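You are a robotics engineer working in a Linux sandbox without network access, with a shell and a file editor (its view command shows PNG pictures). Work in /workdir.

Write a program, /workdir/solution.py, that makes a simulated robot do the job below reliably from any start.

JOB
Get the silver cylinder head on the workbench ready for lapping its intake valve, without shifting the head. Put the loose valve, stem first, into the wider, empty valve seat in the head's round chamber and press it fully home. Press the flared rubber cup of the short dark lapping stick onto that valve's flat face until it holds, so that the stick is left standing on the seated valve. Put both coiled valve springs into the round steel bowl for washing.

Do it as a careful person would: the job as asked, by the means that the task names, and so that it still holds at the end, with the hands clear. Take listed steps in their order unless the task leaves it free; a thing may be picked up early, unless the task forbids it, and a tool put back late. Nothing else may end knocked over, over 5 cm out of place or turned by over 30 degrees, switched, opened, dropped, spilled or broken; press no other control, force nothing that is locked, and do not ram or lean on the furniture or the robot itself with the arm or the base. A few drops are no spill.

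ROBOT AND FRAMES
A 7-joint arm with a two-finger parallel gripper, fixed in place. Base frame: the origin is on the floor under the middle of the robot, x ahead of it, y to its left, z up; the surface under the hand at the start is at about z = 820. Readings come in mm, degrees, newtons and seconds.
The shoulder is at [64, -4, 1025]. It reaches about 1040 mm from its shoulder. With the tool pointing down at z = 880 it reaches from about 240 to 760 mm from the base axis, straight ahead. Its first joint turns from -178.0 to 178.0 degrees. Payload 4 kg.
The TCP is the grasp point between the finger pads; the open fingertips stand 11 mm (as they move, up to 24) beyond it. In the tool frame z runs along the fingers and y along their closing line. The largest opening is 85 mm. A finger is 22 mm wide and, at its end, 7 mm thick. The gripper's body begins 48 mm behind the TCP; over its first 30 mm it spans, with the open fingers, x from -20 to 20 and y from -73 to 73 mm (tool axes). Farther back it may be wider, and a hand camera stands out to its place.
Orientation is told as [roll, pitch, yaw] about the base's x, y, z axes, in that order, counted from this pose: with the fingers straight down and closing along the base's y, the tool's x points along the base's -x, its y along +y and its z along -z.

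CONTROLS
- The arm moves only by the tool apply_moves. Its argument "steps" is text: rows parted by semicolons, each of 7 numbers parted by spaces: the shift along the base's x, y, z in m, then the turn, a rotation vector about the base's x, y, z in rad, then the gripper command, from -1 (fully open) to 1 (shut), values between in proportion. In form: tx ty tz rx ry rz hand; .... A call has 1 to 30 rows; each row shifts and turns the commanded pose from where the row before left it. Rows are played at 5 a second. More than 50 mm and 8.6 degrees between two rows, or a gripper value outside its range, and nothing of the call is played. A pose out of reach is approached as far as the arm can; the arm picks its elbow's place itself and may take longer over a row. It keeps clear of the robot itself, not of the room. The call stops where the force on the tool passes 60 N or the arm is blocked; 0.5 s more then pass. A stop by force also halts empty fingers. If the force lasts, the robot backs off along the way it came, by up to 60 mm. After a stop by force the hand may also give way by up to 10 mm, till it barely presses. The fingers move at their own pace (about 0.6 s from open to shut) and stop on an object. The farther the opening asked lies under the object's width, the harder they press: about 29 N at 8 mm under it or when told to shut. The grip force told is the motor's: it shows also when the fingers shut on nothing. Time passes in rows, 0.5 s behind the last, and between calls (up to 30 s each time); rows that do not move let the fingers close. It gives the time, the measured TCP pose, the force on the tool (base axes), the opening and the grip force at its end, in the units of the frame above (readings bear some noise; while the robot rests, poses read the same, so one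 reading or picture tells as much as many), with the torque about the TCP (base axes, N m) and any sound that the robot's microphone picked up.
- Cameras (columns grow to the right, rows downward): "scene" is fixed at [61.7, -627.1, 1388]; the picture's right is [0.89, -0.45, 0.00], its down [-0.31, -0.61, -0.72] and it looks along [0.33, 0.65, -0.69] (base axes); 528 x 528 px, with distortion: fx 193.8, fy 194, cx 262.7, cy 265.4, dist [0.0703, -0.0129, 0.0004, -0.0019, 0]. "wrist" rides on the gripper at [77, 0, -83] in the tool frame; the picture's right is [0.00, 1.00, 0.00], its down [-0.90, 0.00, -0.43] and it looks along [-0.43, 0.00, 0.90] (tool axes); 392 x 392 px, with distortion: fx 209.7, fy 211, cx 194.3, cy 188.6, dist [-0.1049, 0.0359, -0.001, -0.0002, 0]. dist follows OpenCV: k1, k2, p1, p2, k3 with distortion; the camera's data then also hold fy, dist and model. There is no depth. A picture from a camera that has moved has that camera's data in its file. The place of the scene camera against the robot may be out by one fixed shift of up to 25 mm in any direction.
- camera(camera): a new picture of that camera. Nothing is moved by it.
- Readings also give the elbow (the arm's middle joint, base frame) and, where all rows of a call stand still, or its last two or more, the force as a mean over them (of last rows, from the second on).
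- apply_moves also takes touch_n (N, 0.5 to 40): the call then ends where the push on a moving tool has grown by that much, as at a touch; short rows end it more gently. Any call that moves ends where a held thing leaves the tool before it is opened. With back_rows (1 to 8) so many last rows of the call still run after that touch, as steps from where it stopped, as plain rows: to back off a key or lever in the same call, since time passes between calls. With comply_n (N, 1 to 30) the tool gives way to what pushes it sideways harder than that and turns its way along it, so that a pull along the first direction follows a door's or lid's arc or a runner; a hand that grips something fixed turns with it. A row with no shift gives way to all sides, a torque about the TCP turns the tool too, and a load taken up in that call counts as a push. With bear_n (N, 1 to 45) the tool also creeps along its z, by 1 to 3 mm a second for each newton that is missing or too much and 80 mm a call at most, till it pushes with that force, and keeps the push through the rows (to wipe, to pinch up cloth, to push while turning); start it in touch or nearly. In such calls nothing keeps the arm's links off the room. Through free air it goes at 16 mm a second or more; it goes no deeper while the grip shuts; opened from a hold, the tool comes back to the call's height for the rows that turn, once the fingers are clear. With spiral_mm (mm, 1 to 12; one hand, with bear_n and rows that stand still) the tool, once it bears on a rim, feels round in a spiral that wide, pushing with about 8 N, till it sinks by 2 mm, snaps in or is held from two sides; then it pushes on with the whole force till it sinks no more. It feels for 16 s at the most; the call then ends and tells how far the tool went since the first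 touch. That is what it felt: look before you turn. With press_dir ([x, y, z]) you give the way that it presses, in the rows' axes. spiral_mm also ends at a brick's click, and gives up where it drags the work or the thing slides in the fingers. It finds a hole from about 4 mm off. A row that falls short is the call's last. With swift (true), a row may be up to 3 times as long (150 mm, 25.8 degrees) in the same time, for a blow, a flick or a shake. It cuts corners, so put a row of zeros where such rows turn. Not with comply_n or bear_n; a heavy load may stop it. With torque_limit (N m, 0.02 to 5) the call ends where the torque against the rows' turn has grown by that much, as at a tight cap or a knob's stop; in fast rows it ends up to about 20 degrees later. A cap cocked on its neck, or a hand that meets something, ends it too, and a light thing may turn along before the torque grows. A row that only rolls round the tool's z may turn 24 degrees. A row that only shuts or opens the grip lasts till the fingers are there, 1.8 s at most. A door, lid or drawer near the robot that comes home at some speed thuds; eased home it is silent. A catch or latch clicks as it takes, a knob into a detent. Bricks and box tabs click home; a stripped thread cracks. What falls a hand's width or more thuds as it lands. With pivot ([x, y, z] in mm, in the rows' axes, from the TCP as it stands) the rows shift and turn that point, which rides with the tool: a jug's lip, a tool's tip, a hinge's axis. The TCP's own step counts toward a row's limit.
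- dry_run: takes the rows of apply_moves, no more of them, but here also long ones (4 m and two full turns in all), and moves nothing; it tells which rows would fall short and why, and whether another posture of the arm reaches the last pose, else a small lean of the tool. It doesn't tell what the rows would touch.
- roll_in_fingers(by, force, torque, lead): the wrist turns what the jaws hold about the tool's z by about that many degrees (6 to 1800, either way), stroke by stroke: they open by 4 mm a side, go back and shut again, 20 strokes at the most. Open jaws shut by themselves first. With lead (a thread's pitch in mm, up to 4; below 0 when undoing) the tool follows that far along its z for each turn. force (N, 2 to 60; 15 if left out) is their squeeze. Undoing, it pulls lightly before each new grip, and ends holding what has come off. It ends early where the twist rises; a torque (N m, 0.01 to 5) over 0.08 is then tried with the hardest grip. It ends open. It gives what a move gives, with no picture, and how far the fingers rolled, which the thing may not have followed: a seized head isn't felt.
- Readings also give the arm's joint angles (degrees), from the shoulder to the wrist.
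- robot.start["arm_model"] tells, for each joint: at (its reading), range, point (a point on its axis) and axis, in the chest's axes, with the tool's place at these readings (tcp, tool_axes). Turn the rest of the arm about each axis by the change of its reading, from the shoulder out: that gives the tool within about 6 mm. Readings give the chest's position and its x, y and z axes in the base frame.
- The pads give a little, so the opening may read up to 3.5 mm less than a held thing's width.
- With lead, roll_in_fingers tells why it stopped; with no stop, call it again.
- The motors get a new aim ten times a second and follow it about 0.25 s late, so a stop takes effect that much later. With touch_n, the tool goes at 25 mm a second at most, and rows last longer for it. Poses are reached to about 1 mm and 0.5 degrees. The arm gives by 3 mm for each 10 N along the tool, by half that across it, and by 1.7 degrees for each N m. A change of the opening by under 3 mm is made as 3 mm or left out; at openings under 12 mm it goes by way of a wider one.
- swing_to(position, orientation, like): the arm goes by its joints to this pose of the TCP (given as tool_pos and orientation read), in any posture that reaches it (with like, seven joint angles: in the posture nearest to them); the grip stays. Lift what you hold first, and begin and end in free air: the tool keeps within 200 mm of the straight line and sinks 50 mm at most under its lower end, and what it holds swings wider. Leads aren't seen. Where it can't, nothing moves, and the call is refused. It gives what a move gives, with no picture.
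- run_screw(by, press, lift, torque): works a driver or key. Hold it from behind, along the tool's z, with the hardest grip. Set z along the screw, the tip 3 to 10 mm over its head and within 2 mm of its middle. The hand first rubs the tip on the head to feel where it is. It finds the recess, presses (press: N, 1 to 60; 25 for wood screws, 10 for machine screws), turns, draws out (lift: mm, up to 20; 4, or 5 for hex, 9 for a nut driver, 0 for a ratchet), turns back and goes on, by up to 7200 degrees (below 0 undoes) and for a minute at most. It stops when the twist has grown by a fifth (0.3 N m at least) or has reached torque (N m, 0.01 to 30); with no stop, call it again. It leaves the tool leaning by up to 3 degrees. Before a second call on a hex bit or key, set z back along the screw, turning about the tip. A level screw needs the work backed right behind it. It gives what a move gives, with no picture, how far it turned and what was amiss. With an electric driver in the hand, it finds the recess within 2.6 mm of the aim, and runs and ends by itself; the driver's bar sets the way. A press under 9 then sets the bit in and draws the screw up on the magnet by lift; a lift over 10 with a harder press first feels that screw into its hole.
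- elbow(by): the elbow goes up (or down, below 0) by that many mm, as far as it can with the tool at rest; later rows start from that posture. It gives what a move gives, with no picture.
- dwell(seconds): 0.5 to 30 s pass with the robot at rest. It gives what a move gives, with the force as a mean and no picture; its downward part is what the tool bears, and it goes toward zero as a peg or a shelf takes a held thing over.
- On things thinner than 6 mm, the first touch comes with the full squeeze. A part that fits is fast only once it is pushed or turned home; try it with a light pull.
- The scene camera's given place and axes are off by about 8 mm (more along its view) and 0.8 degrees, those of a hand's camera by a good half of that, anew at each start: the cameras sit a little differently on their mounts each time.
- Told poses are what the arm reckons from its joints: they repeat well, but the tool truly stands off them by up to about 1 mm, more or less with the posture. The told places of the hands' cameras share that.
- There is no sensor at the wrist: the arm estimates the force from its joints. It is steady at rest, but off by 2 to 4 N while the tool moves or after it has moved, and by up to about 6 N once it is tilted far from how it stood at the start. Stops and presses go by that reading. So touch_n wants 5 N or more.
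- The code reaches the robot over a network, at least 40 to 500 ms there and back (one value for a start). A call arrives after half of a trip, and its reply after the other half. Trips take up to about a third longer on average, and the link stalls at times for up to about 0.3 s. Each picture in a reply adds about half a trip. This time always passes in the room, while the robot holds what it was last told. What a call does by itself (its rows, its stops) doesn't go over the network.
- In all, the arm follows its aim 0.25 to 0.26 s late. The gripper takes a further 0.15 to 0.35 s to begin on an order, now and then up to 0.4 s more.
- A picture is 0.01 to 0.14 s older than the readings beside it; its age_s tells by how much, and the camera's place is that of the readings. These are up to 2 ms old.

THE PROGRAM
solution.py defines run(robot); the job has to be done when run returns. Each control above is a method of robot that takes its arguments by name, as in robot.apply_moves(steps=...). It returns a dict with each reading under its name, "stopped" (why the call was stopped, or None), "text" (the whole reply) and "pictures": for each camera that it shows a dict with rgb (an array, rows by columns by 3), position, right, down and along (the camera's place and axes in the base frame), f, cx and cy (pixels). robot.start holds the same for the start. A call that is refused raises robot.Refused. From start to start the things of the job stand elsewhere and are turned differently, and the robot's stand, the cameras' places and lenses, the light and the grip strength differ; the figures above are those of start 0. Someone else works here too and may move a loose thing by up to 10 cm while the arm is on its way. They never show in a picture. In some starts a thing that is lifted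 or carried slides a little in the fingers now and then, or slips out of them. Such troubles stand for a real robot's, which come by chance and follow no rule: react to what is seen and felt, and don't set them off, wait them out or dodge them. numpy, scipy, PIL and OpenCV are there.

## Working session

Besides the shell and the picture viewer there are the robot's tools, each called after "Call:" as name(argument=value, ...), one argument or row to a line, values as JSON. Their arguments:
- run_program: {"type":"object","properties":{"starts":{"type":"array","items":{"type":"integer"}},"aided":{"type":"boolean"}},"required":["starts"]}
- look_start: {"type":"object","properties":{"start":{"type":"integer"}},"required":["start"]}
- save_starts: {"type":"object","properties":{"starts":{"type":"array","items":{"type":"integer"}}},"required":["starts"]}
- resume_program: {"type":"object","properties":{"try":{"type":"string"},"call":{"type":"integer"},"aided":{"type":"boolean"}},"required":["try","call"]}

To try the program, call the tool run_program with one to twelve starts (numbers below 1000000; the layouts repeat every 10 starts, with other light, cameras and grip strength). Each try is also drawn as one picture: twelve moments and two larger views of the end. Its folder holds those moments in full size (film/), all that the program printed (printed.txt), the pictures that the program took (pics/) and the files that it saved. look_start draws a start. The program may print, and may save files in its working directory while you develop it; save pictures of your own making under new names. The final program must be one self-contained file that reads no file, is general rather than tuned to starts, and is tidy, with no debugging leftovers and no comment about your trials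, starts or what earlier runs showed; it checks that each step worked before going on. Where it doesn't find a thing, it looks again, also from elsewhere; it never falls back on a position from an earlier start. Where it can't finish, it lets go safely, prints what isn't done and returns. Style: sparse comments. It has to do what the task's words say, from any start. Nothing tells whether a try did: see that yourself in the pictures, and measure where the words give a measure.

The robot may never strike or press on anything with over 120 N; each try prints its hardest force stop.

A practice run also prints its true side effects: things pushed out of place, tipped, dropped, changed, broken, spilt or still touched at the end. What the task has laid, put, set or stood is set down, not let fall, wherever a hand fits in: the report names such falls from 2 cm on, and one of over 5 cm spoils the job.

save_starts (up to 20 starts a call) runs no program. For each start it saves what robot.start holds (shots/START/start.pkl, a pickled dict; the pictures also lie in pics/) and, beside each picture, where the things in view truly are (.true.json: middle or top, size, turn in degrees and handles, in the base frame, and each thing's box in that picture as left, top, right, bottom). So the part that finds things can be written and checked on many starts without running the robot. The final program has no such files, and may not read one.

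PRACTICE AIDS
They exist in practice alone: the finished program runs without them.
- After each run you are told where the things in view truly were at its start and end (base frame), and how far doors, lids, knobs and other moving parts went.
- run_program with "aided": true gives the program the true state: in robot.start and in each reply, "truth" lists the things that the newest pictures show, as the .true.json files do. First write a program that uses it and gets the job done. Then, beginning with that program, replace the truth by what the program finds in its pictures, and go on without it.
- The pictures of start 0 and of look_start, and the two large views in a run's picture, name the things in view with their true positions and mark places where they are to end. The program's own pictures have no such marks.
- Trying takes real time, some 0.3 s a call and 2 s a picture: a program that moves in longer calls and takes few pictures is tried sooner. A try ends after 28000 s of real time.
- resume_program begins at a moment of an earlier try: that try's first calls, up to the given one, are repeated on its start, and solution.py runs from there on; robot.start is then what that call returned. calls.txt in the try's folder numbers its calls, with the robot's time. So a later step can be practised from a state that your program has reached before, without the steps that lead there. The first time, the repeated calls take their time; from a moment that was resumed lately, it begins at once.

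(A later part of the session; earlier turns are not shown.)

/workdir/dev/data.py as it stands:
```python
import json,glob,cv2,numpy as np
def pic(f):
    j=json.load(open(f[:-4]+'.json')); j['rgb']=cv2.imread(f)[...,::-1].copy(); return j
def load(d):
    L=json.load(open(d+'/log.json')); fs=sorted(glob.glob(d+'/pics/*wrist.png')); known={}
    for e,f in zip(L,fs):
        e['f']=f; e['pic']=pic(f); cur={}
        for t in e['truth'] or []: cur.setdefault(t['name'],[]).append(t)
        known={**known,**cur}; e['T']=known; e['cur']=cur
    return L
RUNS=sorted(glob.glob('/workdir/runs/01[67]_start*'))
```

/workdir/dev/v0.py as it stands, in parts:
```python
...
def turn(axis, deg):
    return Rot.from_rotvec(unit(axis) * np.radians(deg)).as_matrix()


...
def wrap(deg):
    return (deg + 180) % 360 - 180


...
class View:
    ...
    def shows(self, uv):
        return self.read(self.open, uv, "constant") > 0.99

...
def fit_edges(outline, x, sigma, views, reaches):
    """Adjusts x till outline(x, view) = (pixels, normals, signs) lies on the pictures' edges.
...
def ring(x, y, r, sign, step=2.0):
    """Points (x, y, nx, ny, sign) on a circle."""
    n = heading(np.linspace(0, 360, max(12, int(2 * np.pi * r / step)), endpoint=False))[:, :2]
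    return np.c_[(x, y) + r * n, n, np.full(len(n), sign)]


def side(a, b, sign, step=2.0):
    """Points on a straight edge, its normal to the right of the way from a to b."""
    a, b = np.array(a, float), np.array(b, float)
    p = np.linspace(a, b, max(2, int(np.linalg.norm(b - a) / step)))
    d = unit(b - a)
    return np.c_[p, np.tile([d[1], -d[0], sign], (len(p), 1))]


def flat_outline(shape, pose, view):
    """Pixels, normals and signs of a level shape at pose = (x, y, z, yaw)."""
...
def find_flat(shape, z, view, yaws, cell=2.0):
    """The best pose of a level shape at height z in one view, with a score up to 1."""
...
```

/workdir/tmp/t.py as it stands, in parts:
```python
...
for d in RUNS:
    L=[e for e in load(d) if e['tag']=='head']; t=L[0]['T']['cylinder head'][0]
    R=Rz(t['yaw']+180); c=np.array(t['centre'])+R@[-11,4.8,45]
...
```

```bash
cd /workdir && cat > tmp/t1.py <<'EOF'
import sys,json,time,pickle; sys.path.insert(0,'/workdir/dev')
from v0 import *
from data import *
np.set_printoptions(precision=2,suppress=True,linewidth=200)
M=np.array([[0,1,0],[-0.9026,0,-0.4305],[-0.4305,0,0.9026]]).T
for run in RUNS[:3]:
    L=load(run)
    for e in L[:30]:
        w=e['pic']; A=np.array([w['right'],w['down'],w['along']]).T; R=A@M.T
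        print(e['tag'],(np.array(w['position'])-e['p'])@R, w['age_s'])
    print()
EOF
python tmp/t1.py | head -70
```

```text
start [ 76.46  -0.16 -82.76] 0.034
survey [ 78.24  -0.47 -82.37] 0.027
survey [ 77.09  -0.13 -81.91] 0.026
survey [ 77.09  -0.03 -82.58] 0.028
survey [ 76.85  -0.43 -82.02] 0.027
head [ 77.39  -0.38 -82.16] 0.048
head [ 76.51  -0.2  -82.  ] 0.037
head [ 76.74  -0.58 -82.57] 0.033
head [ 76.92   0.34 -81.95] 0.049
head [ 77.31  -0.39 -82.19] 0.02
valve far [ 76.82   0.76 -82.75] 0.031
valve near [ 77.1    0.2  -82.55] 0.053
valve pre [ 76.76  -0.4  -82.09] 0.047
valve at [ 77.53  -0.45 -82.49] 0.025
valve gripped [ 77.46  -0.52 -82.28] 0.047
valve lifted [ 76.73  -0.24 -81.75] 0.021
valve high [ 77.24  -0.02 -82.28] 0.032
valve swung [ 77.12  -0.24 -82.33] 0.049
valve over [ 77.11  -0.2  -82.38] 0.036
valve in port [ 76.88  -0.52 -82.26] 0.043
valve floor [ 76.93  -0.23 -82.39] 0.05
valve in guide [ 76.91  -0.48 -82.61] 0.045
released [ 77.27  -0.6  -82.15] 0.03
seated [ 76.44  -0.02 -82.04] 0.03
press pre [ 77.36  -0.38 -82.54] 0.036
pressed [ 77.6   -0.31 -82.54] 0.02
stick far [ 77.18  -0.5  -82.2 ] 0.023
stick near [ 76.53  -0.26 -82.27] 0.043
stick pre [ 77.2   -0.14 -82.59] 0.048
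stick at [ 76.96  -0.04 -82.34] 0.033

start [ 77.62  -0.11 -82.09] 0.04
survey [ 75.86  -0.23 -82.74] 0.038
survey [ 76.02   0.24 -82.83] 0.027
survey [ 76.07   0.66 -82.37] 0.049
survey [ 76.42   0.82 -82.34] 0.035
head [ 75.89   0.07 -83.09] 0.031
head [ 75.68  -0.26 -83.08] 0.035
head [ 75.96   0.91 -82.32] 0.046
head [ 76.94  -0.97 -82.33] 0.044
head [ 76.11   0.1  -82.53] 0.048
valve far [ 75.67   0.07 -82.57] 0.031
valve near [ 75.77  -0.01 -82.61] 0.028
valve pre [ 75.73  -0.01 -82.89] 0.033
valve at [ 75.79  -0.17 -83.28] 0.035
valve gripped [ 75.81  -0.16 -83.26] 0.019
valve lifted [ 75.85   0.09 -82.83] 0.022
valve high [ 75.78  -0.12 -82.22] 0.032
valve swung [ 77.54   0.49 -82.91] 0.033
valve over [ 77.57   0.95 -82.59] 0.038
valve in port [ 77.51   1.03 -82.74] 0.026
valve floor [ 77.8    0.97 -82.77] 0.026
valve in guide [ 77.41   0.93 -82.93] 0.039
released [ 77.66   0.67 -82.88] 0.049
seated [ 75.56  -0.12 -82.81] 0.044
press pre [ 76.23  -0.02 -82.39] 0.046
pressed [ 76.39  -0.02 -82.38] 0.022
stick far [ 75.55   0.1  -83.11] 0.04
stick near [ 75.57   0.16 -83.39] 0.045
stick pre [ 76.29  -0.11 -82.88] 0.027
stick at [ 75.79  -0.26 -83.17] 0.048

start [ 76.32  -0.54 -82.49] 0.026
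survey [ 77.33   0.05 -82.11] 0.048
survey [ 77.32   0.41 -82.51] 0.039
survey [ 77.48  -0.13 -82.41] 0.045
survey [ 76.81  -0.34 -82.8 ] 0.051
head [ 76.8    0.55 -82.21] 0.045
head [ 76.73   0.65 -82.09] 0.054
head [ 77.57  -1.02 -82.53] 0.042
```

```bash
cd /workdir && cat > tmp/t1.py <<'EOF'
import sys,json,time,pickle; sys.path.insert(0,'/workdir/dev')
from v0 import *
from data import *
np.set_printoptions(precision=2,suppress=True,linewidth=200)
M=np.array([[0,1,0],[-0.9026,0,-0.4305],[-0.4305,0,0.9026]]).T
for run in RUNS:
    L=load(run); AA=[];bb=[]
    for e in L:
        w=e['pic']; A=np.array([w['right'],w['down'],w['along']]).T; R=A@M.T
        AA.append(np.c_[R,np.eye(3)]); bb.append(np.array(w['position'])-e['p'])
    A=np.vstack(AA); b=np.concatenate(bb); x=np.linalg.lstsq(A,b,rcond=None)[0]
    x0=np.linalg.lstsq(A[:,:3],b,rcond=None)[0]
    print(run[-8:],x,(A@x-b).std().round(2),'|',x0,(A[:,:3]@x0-b).std().round(2))
EOF
python tmp/t1.py | head -70; cat runs/017_start21/calls.txt | head -12; ls runs/017_start21/pics | head -20; cat runs/017_start21/pics/002_wrist.json
```

```text
6_start0 [ 76.9   -0.09 -82.99   0.56  -0.04  -0.57] 0.26 | [ 77.06  -0.4  -82.32] 0.31
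6_start3 [ 76.92   0.1  -83.07  -0.82  -0.29  -0.71] 0.21 | [ 76.21   0.35 -82.69] 0.4
_start21 [ 76.76  -0.1  -83.02   0.66  -0.25  -0.67] 0.28 | [ 77.08   0.06 -82.29] 0.42
_start22 [ 76.73  -0.12 -83.08  -0.31  -0.57  -0.69] 0.33 | [ 76.38   0.32 -82.63] 0.42
_start24 [ 76.13  -0.1  -81.43   0.05  -0.58  -0.54] 0.22 | [ 76.33   0.16 -80.89] 0.32
_start25 [ 76.88  -0.   -82.94  -0.4   -0.57  -0.5 ] 0.26 | [ 76.87   0.5  -82.55] 0.36
_start26 [ 76.9    0.15 -83.06  -0.64  -0.16  -0.67] 0.27 | [ 76.54   0.59 -82.63] 0.39
_start27 [ 76.93   0.16 -83.05   0.35  -0.43  -0.61] 0.23 | [ 77.19   0.16 -82.36] 0.3
_start29 [ 76.8   -0.06 -82.99   0.62   0.23  -0.6 ] 0.24 | [ 77.09  -0.26 -82.27] 0.32
_start33 [ 76.78  -0.06 -83.16  -0.38   0.62  -0.8 ] 0.37 | [ 76.35  -0.51 -82.46] 0.48
1 7.0 s swing_to
2 7.3 s camera
3 10.1 s apply_moves
4 10.3 s camera
5 12.4 s apply_moves
6 12.6 s camera
7 14.7 s apply_moves
8 14.9 s camera
9 19.7 s apply_moves
10 21.7 s apply_moves
11 21.9 s camera
12 23.6 s apply_moves
000_scene.json
000_scene.png
000_wrist.json
000_wrist.png
003_wrist.json
003_wrist.png
005_wrist.json
005_wrist.png
008_wrist.json
008_wrist.png
010_wrist.json
010_wrist.png
014_wrist.json
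014_wrist.png
016_wrist.json
016_wrist.png
019_wrist.json
019_wrist.png
022_wrist.json
022_wrist.pngcat: runs/017_start21/pics/002_wrist.json: No such file or directory
```

```bash
cd /workdir && cat > dev/off.py <<'EOF'
import sys,json,time; sys.path.insert(0,'/workdir/dev')
from v0 import *
from data import *
np.set_printoptions(precision=2,suppress=True,linewidth=200)
M=Rot.from_matrix(np.array([[0,1,0],[-0.9026,0,-0.4305],[-0.4305,0,0.9026]]).T).as_matrix()
def mk(e,fix,cls=None):
    w=e['pic']; A=Rot.from_matrix(np.array([w['right'],w['down'],w['along']]).T).as_matrix(); R=A@M.T
    v=(cls or View)(w,np.array(w['position'])-R@[77,0,-83],R,e['gap'],fix); v.raw=w['rgb']; v.tag=e['tag']; v.e=e
    return v
def head_truth(L):
    t=L[9]['T']['cylinder head'][0]; y=t['yaw']+180
    return np.r_[np.array(t['centre'])+turn(Z,y)@[-11,4.8,45],y]
def draw(v,pts=(),k=3,box=None,label=None):
    im=cv2.resize(v.raw[...,::-1].copy(),None,fx=k,fy=k,interpolation=cv2.INTER_CUBIC)
    for uv,col in pts:
        for p in np.reshape(uv,(-1,2)): cv2.circle(im,tuple(int(a) for a in np.round(((p+0.5)*k-0.5)*16)),12,col,-1,cv2.LINE_AA,4)
    if box is not None:
        c,h=box; im=cv2.getRectSubPix(im,(2*h*k,2*h*k),tuple(float(a) for a in np.round((np.array(c)+.5)*k)+.5))
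    if label: cv2.putText(im,label,(3,14),0,0.45,(0,255,255),1)
    return im
def sheet(ims,cols,out='/workdir/tmp/a.png'):
    ims=list(ims)
    while len(ims)%cols: ims.append(np.zeros_like(ims[0]))
    cv2.imwrite(out,np.vstack([np.hstack(ims[i:i+cols]) for i in range(0,len(ims),cols)]))
EOF
cat > tmp/t2.py <<'EOF'
import sys; sys.path.insert(0,'/workdir/dev')
from off import *
C=np.array([(29.2,-32.7,4.25),(-29.7,-32.7,4.25),(31.2,27.3,4.25),(-32.6,27.4,4.25),(74.2,-39.6,2.75),(-3.7,0.3,26.9)])
S=np.array([(62.6,-38,62.6,42),(47.7,42,47.7,-38),(51.5,-42.3,59,-42.3),(59,46.6,51.5,46.6)])
O=np.array([(-25,-47.3,74,-51.8),(74,-14,70.7,48),(62,56.5,44,56.5),(83,-46,83.4,-32)])
def shape(C,S,O): return np.vstack([ring(*c,1) for c in C]+[side(s[:2],s[2:],1) for s in S]+[side(s[:2],s[2:],-1) for s in O])
def calib(vs,pose,sh,fix):
    def outline(x,v):
        fix[:]=x[4:10]; uv,n,s=flat_outline(sh,x[:4],v); return uv+n*(s*x[10])[:,None],n,s
    x,q,cov=fit_edges(outline,np.r_[pose,np.zeros(7)],[20,20,10,10,5,5,10,.6,.6,.6,1],vs,(8,6,4,3,2,2,2))
    fix[:]=x[4:10]; return x,q,cov
runs=[]
for run in RUNS:
    L=load(run); fix=np.zeros(6); vs=[mk(e,fix) for e in L if e['tag']=='head']; runs.append((L,fix,vs))
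cal=json.load(open('tmp/cal0.json'))
for it in range(3):
    sh=shape(C,S,O); X=[]
    for (L,fix,vs),run in zip(runs,RUNS):
        t0=time.time(); T=head_truth(L); x,q,cov=calib(vs,T,sh,fix); X.append(x)
        if it in(0,2): print(run[-7:],x[:4]-T,x[4:],round(q,2),np.sqrt(np.diag(cov))[[0,2,4,6]],round(time.time()-t0,2))
    allv=[]
    for (L,fix,vs),x in zip(runs,X):
        for v in vs: v.x=x; allv.append(v)
    def wrapf(f):
        def outline(y,v):
            uv,n,s=flat_outline(f(y),v.x[:4]+[0,0,y[-1],0],v); return uv+n*(s*v.x[10])[:,None],n,s
        return outline
    for i,c in enumerate(C):
        base=ring(0,0,c[2],1)
        y,q,_=fit_edges(wrapf(lambda y:np.c_[y[:2]+base[:,2:4]*y[2],base[:,2:]]),np.r_[c,0],[2,2,2,2],allv,(2,2,2)); print('c',y,round(q,2))
        y,q,_=fit_edges(wrapf(lambda y:np.c_[y[:2]+base[:,2:4]*y[2],base[:,2:]]),np.r_[c,0],[2,2,2,1e-3],allv,(2,2,2)); C[i]=y[:3]
    for A,sg in((S,1),(O,-1)):
        for i,s in enumerate(A):
            base=side(s[:2],s[2:],sg); t=np.linspace(0,1,len(base))[:,None]; n=base[0,2:4]
            y,q,_=fit_edges(wrapf(lambda y:np.c_[base[:,:2]+n*(y[0]*(1-t)+y[1]*t),base[:,2:]]),[0,0,0],[2,2,1e-3],allv,(2,2,2))
            A[i]=np.r_[s[:2]+n*y[0],s[2:]+n*y[1]]; print('s',A[i],round(q,2))
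print(C.round(2).tolist(),S.round(2).tolist(),O.round(2).tolist())
base=ring(0,0,2.65,1)
sel=[v for (L,f,vs) in runs for v in vs[:4]]
y,q,cov=fit_edges(wrapf(lambda y:np.c_[y[:2]+base[:,2:4]*y[2],base[:,2:]]),[-0.3,-13,2.65,-32],[2,2,2,5],sel,(3,2,2,2)); print('guide',y,q,np.sqrt(np.diag(cov)))
for (L,f,vs) in runs:
    print(fit_edges(wrapf(lambda y:np.c_[y[:2]+base[:,2:4]*y[2],base[:,2:]]),y,[2,2,2,5],vs[:4],(2,2,2))[:2])
json.dump({r:x.tolist() for r,x in zip(RUNS,X)},open('tmp/cal1.json','w'))
sh=shape(C,S,O)
sheet([draw(v,[(flat_outline(sh,v.x[:4],v)[0],(0,0,255)),(flat_outline(np.c_[y[:2]+base[:,2:4]*y[2],base[:,2:]],v.x[:4]+[0,0,y[3],0],v)[0],(0,255,0))],3,((196,170),110)) for v in runs[1][2][1:4]+runs[4][2][2:5]],3)
EOF
python tmp/t2.py
```

```text
_start0 [ 1.56  0.15 -0.88 -0.23] [-2.21  1.08  2.32 -0.17 -0.13  0.1   0.15] 0.86 [0.05 0.16 0.28 0.18] 0.23
_start3 [-0.21  0.78 -0.5  -0.06] [ 1.08  1.92 -6.2   0.56 -0.01 -0.07  0.29] 0.87 [0.06 0.16 0.32 0.19] 0.22
start21 [ 2.    0.71  0.12 -0.21] [ 2.55 -3.7   9.4  -0.13 -0.32  0.28  0.25] 0.83 [0.06 0.16 0.28 0.18] 0.23
start22 [ 0.01 -0.92 -1.6  -0.43] [-1.9   1.53  0.01  0.29  0.16 -0.21  0.15] 0.82 [0.06 0.16 0.32 0.19] 0.23
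start24 [ 0.2  -0.63 -0.77  0.19] [ -0.61   0.66 -12.2   -0.32   0.28   0.03   0.23] 0.86 [0.06 0.17 0.33 0.2 ] 0.22
start25 [-0.22 -0.24 -1.15  0.22] [ 0.27 -0.28  4.8  -0.01  0.09 -0.4   0.18] 0.85 [0.05 0.16 0.29 0.18] 0.22
start26 [ 0.13 -0.21 -0.23  0.43] [-0.55  2.14 13.58  0.58  0.3  -0.35 -0.12] 0.81 [0.05 0.16 0.27 0.17] 0.22
start27 [ 0.8  -0.21 -0.59 -0.09] [-4.24 -3.1  -1.7  -0.27  0.34  0.02  0.13] 0.85 [0.05 0.16 0.31 0.19] 0.23
start29 [ 0.45  0.62 -0.45  0.1 ] [ 2.53  3.04  4.55  0.5   0.25 -0.25  0.2 ] 0.84 [0.06 0.16 0.29 0.18] 0.23
start33 [ 0.13  1.18 -0.86 -0.2 ] [ 1.77 -2.5  -9.02  0.46 -0.21 -0.04 -0.05] 0.84 [0.06 0.17 0.33 0.2 ] 0.22
c [ 29.27 -32.57   4.17   0.  ] 0.94
c [-29.52 -32.64   4.14   0.01] 0.94
c [31.19 27.23  4.15  0.  ] 0.94
c [-32.61  27.15   4.53  -0.01] 0.94
c [ 74.11 -39.5    2.73   0.  ] 0.91
c [-3.71  0.29 26.99 -0.28] 0.89
s [ 62.66 -38.    62.55  42.  ] 0.96
s [ 47.6   42.    47.71 -38.  ] 0.96
s [ 51.5  -41.98  59.   -41.99] 0.89
s [59.   46.62 51.5  46.66] 0.94
s [-24.98 -46.84  73.98 -52.15] 0.67
s [ 74.17 -13.99  70.75  48.  ] 0.75
s [62.   56.5  44.   56.49] 0.84
s [ 81.92 -45.97  83.14 -31.99] 0.89
c [ 29.28 -32.58   4.17  -0.01] 0.94
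c [-29.52 -32.66   4.15   0.  ] 0.94
c [31.19 27.23  4.15  0.  ] 0.94
c [-32.62  27.14   4.55  -0.02] 0.94
c [ 74.1  -39.49   2.74   0.01] 0.92
c [-3.72  0.28 27.01 -0.28] 0.89
s [ 62.68 -38.    62.55  42.  ] 0.96
s [ 47.58  42.    47.71 -38.  ] 0.96
s [ 51.5  -41.96  59.   -41.94] 0.89
s [59.   46.63 51.5  46.67] 0.95
s [-24.97 -46.61  73.98 -52.26] 0.68
s [ 74.18 -13.99  70.74  48.  ] 0.75
s [62.   56.5  44.   56.48] 0.85
s [ 81.89 -45.97  83.14 -31.99] 0.9
_start0 [ 1.56  0.16 -0.83 -0.24] [-2.13  1.18  2.25 -0.15 -0.16  0.09  0.12] 0.9 [0.05 0.15 0.27 0.17] 0.26
_start3 [-0.21  0.77 -0.52  0.  ] [ 1.1   1.85 -6.16  0.54 -0.01 -0.13  0.27] 0.9 [0.06 0.16 0.31 0.18] 0.29
start21 [ 1.99  0.72  0.15 -0.29] [ 2.67 -3.78  9.36 -0.16 -0.36  0.35  0.23] 0.86 [0.05 0.15 0.27 0.17] 0.22
start22 [ 0.   -0.9  -1.63 -0.42] [-1.81  1.47 -0.    0.27  0.14 -0.23  0.13] 0.85 [0.06 0.16 0.31 0.18] 0.22
start24 [ 0.21 -0.61 -0.76  0.25] [ -0.56   0.59 -12.24  -0.33   0.26  -0.02   0.21] 0.89 [0.06 0.16 0.32 0.19] 0.29
start25 [-0.23 -0.23 -1.12  0.21] [ 0.37 -0.28  4.79 -0.01  0.06 -0.41  0.16] 0.88 [0.05 0.16 0.28 0.17] 0.23
start26 [ 0.11 -0.2  -0.23  0.44] [-0.53  2.14 13.58  0.58  0.29 -0.4  -0.15] 0.84 [0.05 0.15 0.25 0.16] 0.22
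start27 [ 0.81 -0.19 -0.65 -0.13] [-4.35 -3.16 -1.7  -0.28  0.38  0.06  0.1 ] 0.88 [0.05 0.15 0.29 0.18] 0.26
start29 [ 0.44  0.62 -0.45  0.22] [ 2.53  3.01  4.51  0.49  0.25 -0.37  0.18] 0.87 [0.05 0.15 0.28 0.17] 0.24
start33 [ 0.12  1.2  -0.87 -0.19] [ 1.74 -2.52 -9.08  0.45 -0.2  -0.08 -0.07] 0.86 [0.06 0.16 0.32 0.19] 0.24
c [ 29.29 -32.58   4.18  -0.  ] 0.94
c [-29.52 -32.66   4.16   0.  ] 0.94
c [31.19 27.22  4.16  0.01] 0.95
c [-32.62  27.13   4.57  -0.02] 0.94
c [ 74.1  -39.49   2.75   0.02] 0.92
c [-3.72  0.27 27.02 -0.27] 0.89
s [ 62.69 -38.    62.56  42.  ] 0.96
s [ 47.57  42.    47.7  -38.  ] 0.96
s [ 51.5  -41.97  59.   -41.95] 0.89
s [59.   46.64 51.5  46.69] 0.95
s [-24.96 -46.51  73.98 -52.3 ] 0.68
s [ 74.17 -13.99  70.73  48.  ] 0.75
s [62.   56.49 44.   56.47] 0.85
s [ 81.88 -45.97  83.13 -31.99] 0.9
[[29.28, -32.58, 4.18], [-29.52, -32.66, 4.16], [31.19, 27.22, 4.16], [-32.62, 27.13, 4.57], [74.11, -39.49, 2.75], [-3.71, 0.28, 26.98]] [[62.69, -38.0, 62.56, 42.0], [47.57, 42.0, 47.7, -38.0], [51.5, -41.97, 59.0, -41.95], [59.0, 46.64, 51.5, 46.69]] [[-24.96, -46.51, 73.98, -52.3], [74.17, -13.99, 70.73, 48.0], [62.0, 56.49, 44.0, 56.47], [81.88, -45.97, 83.13, -31.99]]
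guide [ -0.58 -13.13   2.49 -32.14] 0.9396587044727355 [0.08 0.09 0.05 0.61]
(array([ -0.66, -13.15,   2.43, -32.09]), np.float64(0.9683834031911364))
(array([ -0.77, -12.98,   2.51, -31.08]), np.float64(0.9803749025861376))
(array([ -0.64, -13.06,   2.49, -31.16]), np.float64(0.9237296693409035))
(array([ -0.54, -13.29,   2.67, -33.43]), np.float64(0.9683034288618199))
(array([ -0.58, -13.23,   2.53, -32.72]), np.float64(0.9572296760924243))
(array([ -0.68, -13.02,   2.43, -31.62]), np.float64(0.9557973515895459))
(array([ -0.53, -13.15,   2.47, -31.94]), np.float64(0.9385691738913781))
(array([ -0.5 , -13.2 ,   2.52, -32.93]), np.float64(0.9793744025026668))
(array([ -0.43, -13.01,   2.46, -32.3 ]), np.float64(0.9124832006074403))
(array([ -0.54, -13.11,   2.48, -32.3 ]), np.float64(0.9234487988654583))
```

View /workdir/tmp/a.png

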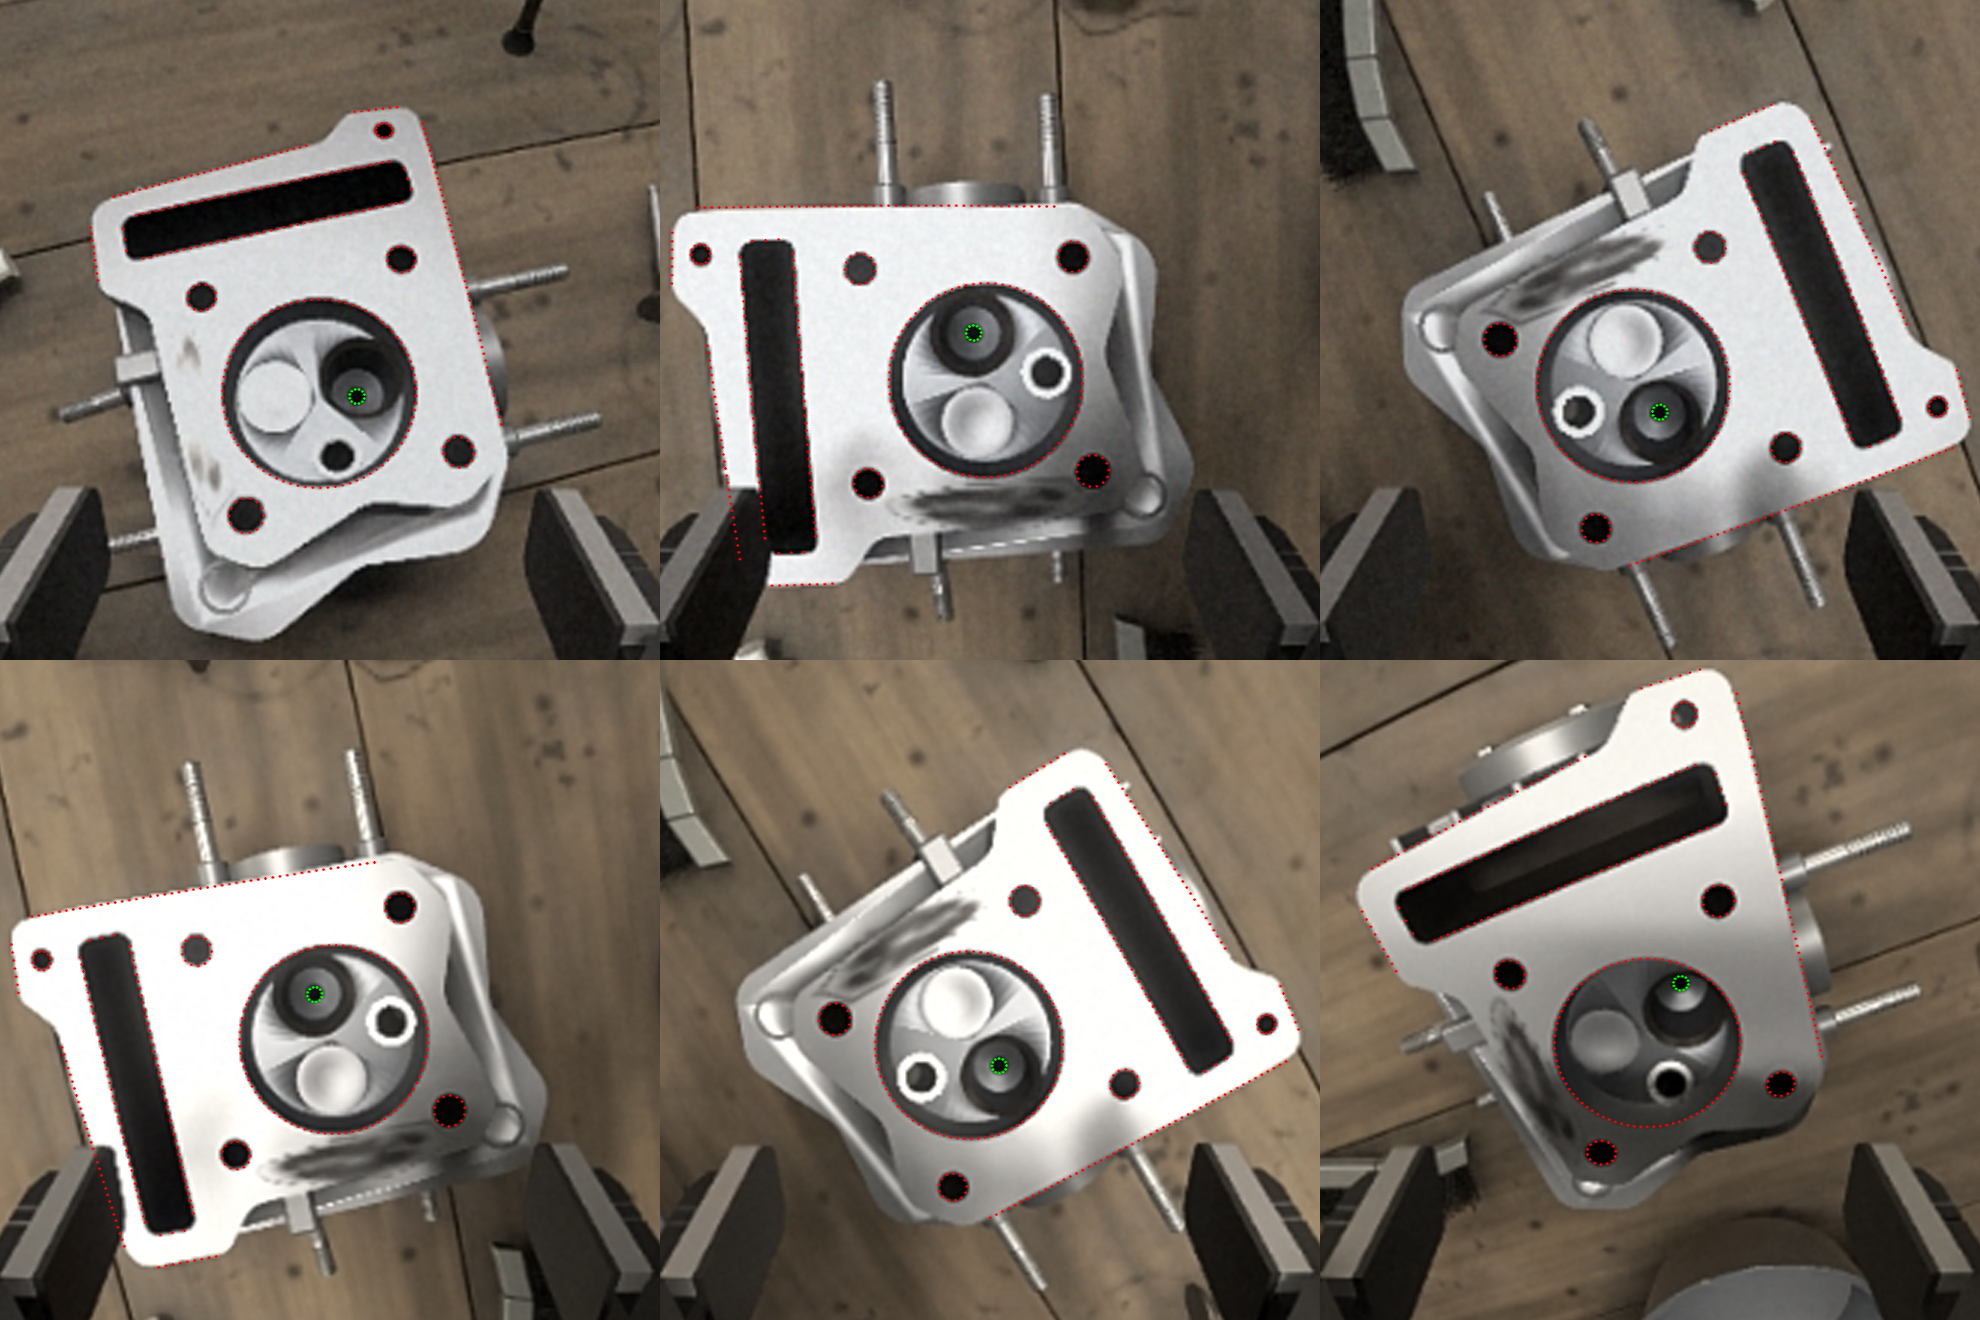

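```bash
cd /workdir && cat >> dev/v0.py <<'EOF'


# The head's top face: x toward the chain slot. Its edges are given with the bright side marked.
HEAD = np.vstack([ring(29.28, -32.58, 4.18, 1), ring(-29.52, -32.66, 4.16, 1), ring(31.19, 27.22, 4.16, 1),
                  ring(-32.62, 27.13, 4.57, 1), ring(74.11, -39.49, 2.75, 1), ring(-3.71, 0.28, 26.98, 1),
                  side((62.69, -38), (62.56, 42), 1), side((47.57, 42), (47.7, -38), 1),
                  side((51.5, -41.96), (59, -41.96), 1), side((59, 46.66), (51.5, 46.66), 1),
                  side((74.17, -14), (70.73, 48), -1), side((62, 56.48), (44, 56.48), -1),
                  side((81.88, -46), (83.13, -32), -1)])
GUIDE = np.array([-0.58, -13.13, -32.0])
EOF
cat > tmp/t3.py <<'EOF'
import sys; sys.path.insert(0,'/workdir/dev')
from off import *
for run in RUNS:
    L=load(run); fix=np.zeros(6); vs=[mk(e,fix) for e in L if e['tag']=='head']; T=head_truth(L)
    f0=vs[0].f.copy(); c0=vs[0].c.copy(); k0=vs[0].dist[0]
    def outline(x,v):
        fix[:]=x[4:10]; v.f=f0*(1+x[11]/100); v.c=c0+x[12:14]; v.dist[0]=k0+x[14]/100; uv,n,s=flat_outline(HEAD,x[:4],v); return uv+n*(s*x[10])[:,None],n,s
    ex=[mk(e,fix) for e in L if e['tag'] in('survey','stick over','valve high','stick left','seated')]
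    x,q,cov=fit_edges(outline,np.r_[T,np.zeros(11)],[20,20,10,10,5,5,10,.6,.6,.6,1,3,5,5,3],vs+ex,(8,6,4,3,2,2,2))
    print(run[-7:],x[:4]-T,x[4:11],x[11:],round(q,2),np.sqrt(np.diag(cov))[11:])
    x,q,cov=fit_edges(outline,np.r_[T,np.zeros(11)],[20,20,10,10,5,5,10,.6,.6,.6,1]+[1e-3]*4,vs+ex,(8,6,4,3,2,2,2))
    print('    all',x[:4]-T,x[4:11],round(q,2))
    x,q,cov=fit_edges(outline,np.r_[T,np.zeros(11)],[20,20,10,10,5,5,10,.6,.6,.6,1]+[1e-3]*4,vs,(8,6,4,3,2,2,2))
    print('      5',x[:4]-T,x[4:11],round(q,2)); fix[:]=x[4:10]
    def o2(y,v):
        uv,n,s=flat_outline(HEAD,y,v); return uv+n*(s*x[10])[:,None],n,s
    for tag in('valve swung','valve over','valve in port','seated','stick over'):
        for e in L:
            if e['tag']==tag:
                v=mk(e,fix); y,q,cov=fit_edges(o2,x[:4],[3,3,3,1],[v],(4,3,2,2)); print('          ',tag,y-x[:4],round(q,2),np.sqrt(np.diag(cov)))
EOF
python tmp/t3.py
```

```text
_start0 [ 1.53  0.13 -0.78 -0.05] [-2.31  1.67  2.27  0.31 -0.4  -0.12  0.02] [ 0.13 -1.13 -1.13 -0.36] 0.91 [0.27 0.4  0.52 0.17]
    all [ 1.56  0.16 -0.73 -0.05] [-1.91  1.56  2.15 -0.02 -0.23 -0.12  0.04] 0.9
      5 [ 1.55  0.15 -0.82 -0.33] [-2.31  1.23  2.28 -0.13 -0.11  0.17  0.1 ] 0.92
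           valve swung [0.29 0.61 0.61 0.26] 0.86 [0.25 0.2  0.27 0.18]
           valve over [0.01 0.28 0.59 0.22] 0.82 [0.25 0.2  0.18 0.2 ]
           valve in port [ 0.   -0.06  0.46  0.18] 0.73 [0.32 0.26 0.16 0.24]
           seated [-0.11 -0.11 -0.17 -0.  ] 0.97 [0.08 0.09 0.24 0.11]
           stick over [0.18 0.07 0.03 0.02] 0.9 [0.11 0.19 0.55 0.16]
_start3 [-0.22  0.73 -0.34  0.  ] [ 0.96  1.96 -5.27  0.64  0.04 -0.14  0.21] [-0.59  0.06 -0.22 -0.03] 0.92 [0.34 0.74 0.69 0.28]
    all [-0.21  0.75 -0.37  0.02] [ 1.3   2.15 -6.4   0.64 -0.07 -0.17  0.21] 0.92
      5 [-0.2   0.75 -0.49 -0.01] [ 0.87  2.01 -6.19  0.58  0.06 -0.1   0.26] 0.93
           valve swung [0.39 0.35 0.36 0.  ] 0.9 [0.1  0.32 0.28 0.17]
           valve over [ 0.25  0.2  -0.09  0.01] 0.87 [0.11 0.34 0.19 0.2 ]
           valve in port [ 0.18  0.21  0.08 -0.03] 0.8 [0.12 0.42 0.16 0.24]
           seated [-0.19 -0.18 -0.23 -0.04] 0.96 [0.09 0.1  0.27 0.12]
           stick over [ 0.15 -0.26  0.22  0.01] 0.92 [0.14 0.18 0.59 0.16]
start21 [ 2.07  0.66  0.13 -0.13] [ 2.22 -3.99  9.63 -0.26 -0.17  0.18  0.16] [-0.14  0.22  0.09 -0.41] 0.9 [0.32 0.68 0.74 0.24]
    all [ 2.06  0.67  0.11 -0.15] [ 2.55 -4.07  9.28 -0.26 -0.33  0.18  0.17] 0.9
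      5 [ 1.99  0.71  0.11 -0.08] [ 2.33 -3.74  9.41 -0.14 -0.25  0.15  0.22] 0.89
           valve swung [ 0.99 -0.69  0.39  0.15] 0.86 [0.1  0.29 0.25 0.17]
           valve over [ 0.99 -0.98 -0.22  0.21] 0.82 [0.1  0.28 0.16 0.19]
           valve in port [ 0.86 -1.3  -0.43  0.14] 0.73 [0.12 0.38 0.14 0.24]
           seated [ 0.2  -0.14 -0.07 -0.03] 0.96 [0.08 0.09 0.23 0.11]
           stick over [ 0.34 -0.26  0.13  0.01] 0.92 [0.13 0.16 0.51 0.15]
start22 [ 0.04 -0.93 -1.72 -0.21] [-2.04  0.82  0.59  0.41  0.24 -0.42  0.07] [-0.24  0.16 -1.26 -0.15] 0.89 [0.36 0.74 0.76 0.25]
    all [ 0.05 -0.92 -1.7  -0.17] [-1.91  0.93 -0.01  0.12  0.16 -0.47  0.08] 0.89
      5 [ 0.02 -0.89 -1.59 -0.47] [-1.97  1.47  0.    0.28  0.18 -0.16  0.11] 0.89
           valve swung [-1.03  0.84 -0.12 -0.2 ] 0.89 [0.11 0.32 0.27 0.17]
           valve over [-0.84  0.85 -0.45 -0.2 ] 0.88 [0.11 0.31 0.18 0.19]
           valve in port [-0.8   1.18 -0.51 -0.33] 0.79 [0.13 0.43 0.16 0.24]
           seated [-0.1  -0.3  -0.15 -0.01] 0.93 [0.09 0.09 0.26 0.12]
           stick over [0.26 0.08 0.13 0.04] 0.89 [0.14 0.17 0.59 0.16]
start24 [ 0.21 -0.57 -0.92 -0.13] [ -0.98   0.11 -12.02  -0.17   0.03   0.36   0.14] [ 0.09 -1.35 -1.12 -0.33] 0.91 [0.26 0.48 0.63 0.18]
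    all [ 0.26 -0.49 -0.87 -0.11] [ -0.43  -0.07 -12.22  -0.52   0.22   0.34   0.15] 0.9
      5 [ 0.23 -0.6  -0.74  0.17] [ -0.84   0.6  -12.24  -0.32   0.34   0.07   0.19] 0.91
           valve swung [ 0.59 -0.01  0.62  0.04] 0.91 [0.28 0.23 0.28 0.18]
           valve over [0.43 0.35 0.15 0.02] 0.85 [0.29 0.25 0.2  0.21]
           valve in port [0.57 0.4  0.39 0.03] 0.8 [0.35 0.32 0.17 0.26]
           seated [-0.07  0.4  -0.03  0.03] 0.95 [0.09 0.1  0.29 0.12]
           stick over [ 0.28 -0.25 -0.    0.01] 0.92 [0.11 0.2  0.59 0.17]
start25 [-0.24 -0.23 -0.94 -0.06] [ 0.67  0.05  4.77  0.35 -0.04 -0.14  0.05] [ 0.04 -0.02 -1.03 -0.24] 0.9 [0.26 0.52 0.56 0.2 ]
    all [-0.24 -0.22 -0.92 -0.07] [ 0.72 -0.01  4.64  0.06 -0.05 -0.14  0.06] 0.9
      5 [-0.23 -0.23 -1.06  0.11] [ 0.35 -0.21  4.74  0.01  0.06 -0.31  0.14] 0.91
           valve swung [ 1.    0.35  0.3  -0.04] 0.87 [0.24 0.2  0.26 0.18]
           valve over [0.87 0.48 0.48 0.03] 0.84 [0.24 0.2  0.18 0.19]
           valve in port [0.74 0.37 0.29 0.  ] 0.75 [0.29 0.26 0.15 0.23]
           seated [ 0.   -0.   -0.05  0.01] 0.96 [0.08 0.09 0.24 0.11]
           stick over [ 0.43 -0.33  0.1   0.08] 0.88 [0.12 0.2  0.57 0.16]
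start26 [ 0.11 -0.24 -0.19 -0.05] [-0.19  1.88 13.82  0.63  0.08  0.1  -0.26] [-0.09 -0.37 -0.62 -0.23] 0.87 [0.26 0.53 0.54 0.19]
    all [ 0.13 -0.22 -0.18 -0.05] [ 0.03  1.81 13.46  0.44  0.1   0.09 -0.26] 0.87
      5 [ 0.11 -0.2  -0.17  0.34] [-0.54  2.2  13.55  0.59  0.3  -0.28 -0.16] 0.88
           valve swung [ 0.04 -0.34 -0.19  0.07] 0.84 [0.27 0.22 0.29 0.17]
           valve over [-0.01 -0.14 -0.54  0.15] 0.76 [0.23 0.19 0.18 0.19]
           valve in port [-0.11  0.19 -0.67  0.01] 0.66 [0.28 0.25 0.15 0.24]
           seated [ 0.17 -0.1  -0.22  0.01] 0.95 [0.08 0.09 0.21 0.11]
           stick over [ 0.08 -0.21 -0.29  0.05] 0.85 [0.12 0.2  0.55 0.16]
start27 [ 0.83 -0.21 -0.78 -0.03] [-4.8  -3.82 -1.12 -0.06  0.4  -0.02  0.04] [-0.23 -0.45 -1.58 -0.14] 0.9 [0.27 0.41 0.52 0.18]
    all [ 0.86 -0.18 -0.79 -0.03] [-4.63 -3.9  -1.78 -0.51  0.46 -0.02  0.05] 0.9
      5 [ 0.83 -0.2  -0.57 -0.1 ] [-4.35 -3.14 -1.75 -0.27  0.38  0.03  0.09] 0.92
           valve swung [-0.18  0.29  0.02 -0.12] 0.88 [0.27 0.21 0.27 0.19]
           valve over [ 0.1   0.43 -0.   -0.21] 0.83 [0.28 0.22 0.19 0.2 ]
           valve in port [-0.1   0.15  0.07 -0.24] 0.79 [0.34 0.29 0.15 0.25]
           seated [-0.11  0.01 -0.03  0.04] 0.95 [0.08 0.09 0.25 0.12]
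           stick over [ 0.59 -0.4   0.28  0.05] 0.94 [0.11 0.45 0.86 0.2 ]
start29 [ 0.47  0.62 -0.85  0.29] [ 1.65  0.28  5.77  0.05 -0.03 -0.46  0.15] [-0.68 -2.16 -1.71  0.43] 0.82 [0.36 0.74 0.82 0.3 ]
    all [ 0.47  0.67 -0.87  0.41] [ 2.13  0.64  4.52 -0.27  0.38 -0.58  0.16] 0.82
      5 [ 0.44  0.62 -0.41  0.18] [ 2.5   3.05  4.52  0.5   0.25 -0.31  0.16] 0.9
           valve swung [-0.06 -0.72 -0.32 -0.19] 0.82 [0.11 0.32 0.29 0.19]
           valve over [-0.35  0.99 -0.53 -0.22] 0.75 [0.13 0.42 0.24 0.22]
           valve in port [-0.15  0.79 -0.23 -0.05] 0.66 [0.15 0.54 0.19 0.29]
           seated [-0.44 -0.24 -0.13 -0.06] 0.96 [0.09 0.09 0.25 0.11]
           stick over [ 0.13  0.65 -0.57  0.02] 0.9 [0.13 0.18 0.56 0.16]
start33 [ 0.16  1.19 -0.88 -0.17] [ 1.72 -3.21 -8.02  0.65 -0.14 -0.1  -0.12] [-0.53  0.23 -1.51 -0.12] 0.88 [0.38 0.8  0.77 0.31]
    all [ 0.18  1.19 -0.82 -0.11] [ 1.99 -2.79 -9.19  0.37 -0.28 -0.19 -0.12] 0.87
      5 [ 0.13  1.2  -0.84 -0.24] [ 1.72 -2.51 -9.07  0.46 -0.2  -0.03 -0.09] 0.9
           valve swung [0.18 0.46 0.23 0.06] 0.84 [0.11 0.33 0.28 0.17]
           valve over [-0.02  0.69 -0.02  0.07] 0.73 [0.12 0.41 0.22 0.24]
           valve in port [0.09 0.36 0.01 0.08] 0.65 [0.14 0.55 0.19 0.29]
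           seated [ 0.08 -0.09  0.05  0.  ] 0.91 [0.09 0.1  0.29 0.12]
           stick over [ 0.45  0.08 -0.51  0.07] 0.85 [0.14 0.19 0.7  0.17]
```

```bash
cd /workdir && cat > tmp/t4.py <<'EOF'
import sys; sys.path.insert(0,'/workdir/dev')
from off import *
sh=np.vstack([HEAD,side((-25,-46.5),(74,-52.3),-1)])
for run in RUNS[:6]:
    L=load(run); fix=np.zeros(6); T=head_truth(L)
    for e in L:
        if e['tag'] in('start','survey'):
            v=mk(e,fix); t0=time.time(); s,p=find_flat(sh,910,v,range(0,360,4)); t1=time.time()-t0
            y,q,cov=fit_edges(lambda y,v:flat_outline(HEAD,y,v),p,[10,10,10,10],[v],(4,3,2,2))
            d=y-T; d[3]=wrap(d[3]); print(run[-7:],e['tag'],round(s,2),round(q,2),d,round(t1,1),v.shows(flat_outline(HEAD,T,v)[0]).mean().round(2))
EOF
python tmp/t4.py
```

```text
_start0 start 0.77 0.83 [-0.56  3.82  0.39 -0.2 ] 0.7 0.86
_start0 survey 0.29 0.07 [  47.24  496.37    4.08 -176.15] 0.6 0.0
_start0 survey 0.82 0.89 [ 3.6  -1.83  3.16 -0.17] 0.5 1.0
_start0 survey 0.84 0.92 [ 1.93 -3.28  1.73 -0.11] 0.5 1.0
_start0 survey 0.88 0.87 [ 0.64 -2.96 -0.58 -0.19] 0.6 1.0
_start3 start 0.32 0.22 [-280.12 -322.29    1.66  -83.55] 0.5 0.29
_start3 survey 0.85 0.94 [-2.97  0.26 -6.89 -0.26] 0.5 1.0
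_start3 survey 0.36 0.07 [ 141.79 -334.54    2.63    5.73] 0.5 0.16
_start3 survey 0.41 0.16 [ 133.68 -388.37   -4.65  -86.77] 0.5 0.0
_start3 survey 0.31 0.15 [-347.23 -874.32    4.68   97.54] 0.6 0.0
start21 start 0.77 0.88 [-0.69  2.35  9.88 -0.2 ] 0.5 1.0
start21 survey 0.76 0.94 [ 0.36  1.04 10.23  0.16] 0.6 1.0
start21 survey 0.41 0.92 [-0.65  1.62  7.4   0.13] 0.5 0.48
start21 survey 0.43 0.24 [ 152.36 -380.72  -10.79  -83.86] 0.5 0.0
start21 survey 0.28 0.18 [-213.61 -822.1     3.97   10.56] 0.5 0.0
start22 start 0.39 0.86 [ 2.35 -2.13 -0.66 -0.66] 0.5 0.55
start22 survey 0.83 0.92 [ 1.23 -1.89 -1.25 -0.72] 0.5 1.0
start22 survey 0.5 0.94 [ 3.28 -2.71 -0.16 -0.91] 0.5 0.48
start22 survey 0.42 0.2 [ 141.9  -386.88    2.22  -87.78] 0.5 0.0
start22 survey 0.3 0.23 [-240.18 -774.46    3.78 -177.3 ] 0.5 0.0
start24 start 0.72 0.89 [  1.35  -1.1  -16.03   0.22] 0.6 0.98
start24 survey 0.32 0.15 [  36.66  536.35    8.07 -179.39] 0.6 0.0
start24 survey 0.7 0.95 [  1.63   0.1  -14.39   0.14] 0.5 0.86
start24 survey 0.78 0.94 [  1.02   0.08 -12.19   0.28] 0.6 1.0
start24 survey 0.75 0.92 [ -0.55  -0.77 -11.95   0.31] 0.6 0.83
start25 start 0.36 0.15 [-480.74  -13.98    1.16   -0.1 ] 0.5 0.0
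start25 survey 0.27 0.07 [  41.08  484.92    1.98 -179.28] 0.5 0.0
start25 survey 0.75 0.93 [ 0.19  1.06  4.99 -0.21] 0.5 0.86
start25 survey 0.82 0.93 [ 0.29 -0.13  4.05 -0.21] 0.5 1.0
start25 survey 0.72 0.93 [ 1.34  0.2   2.57 -0.39] 0.5 0.8
```

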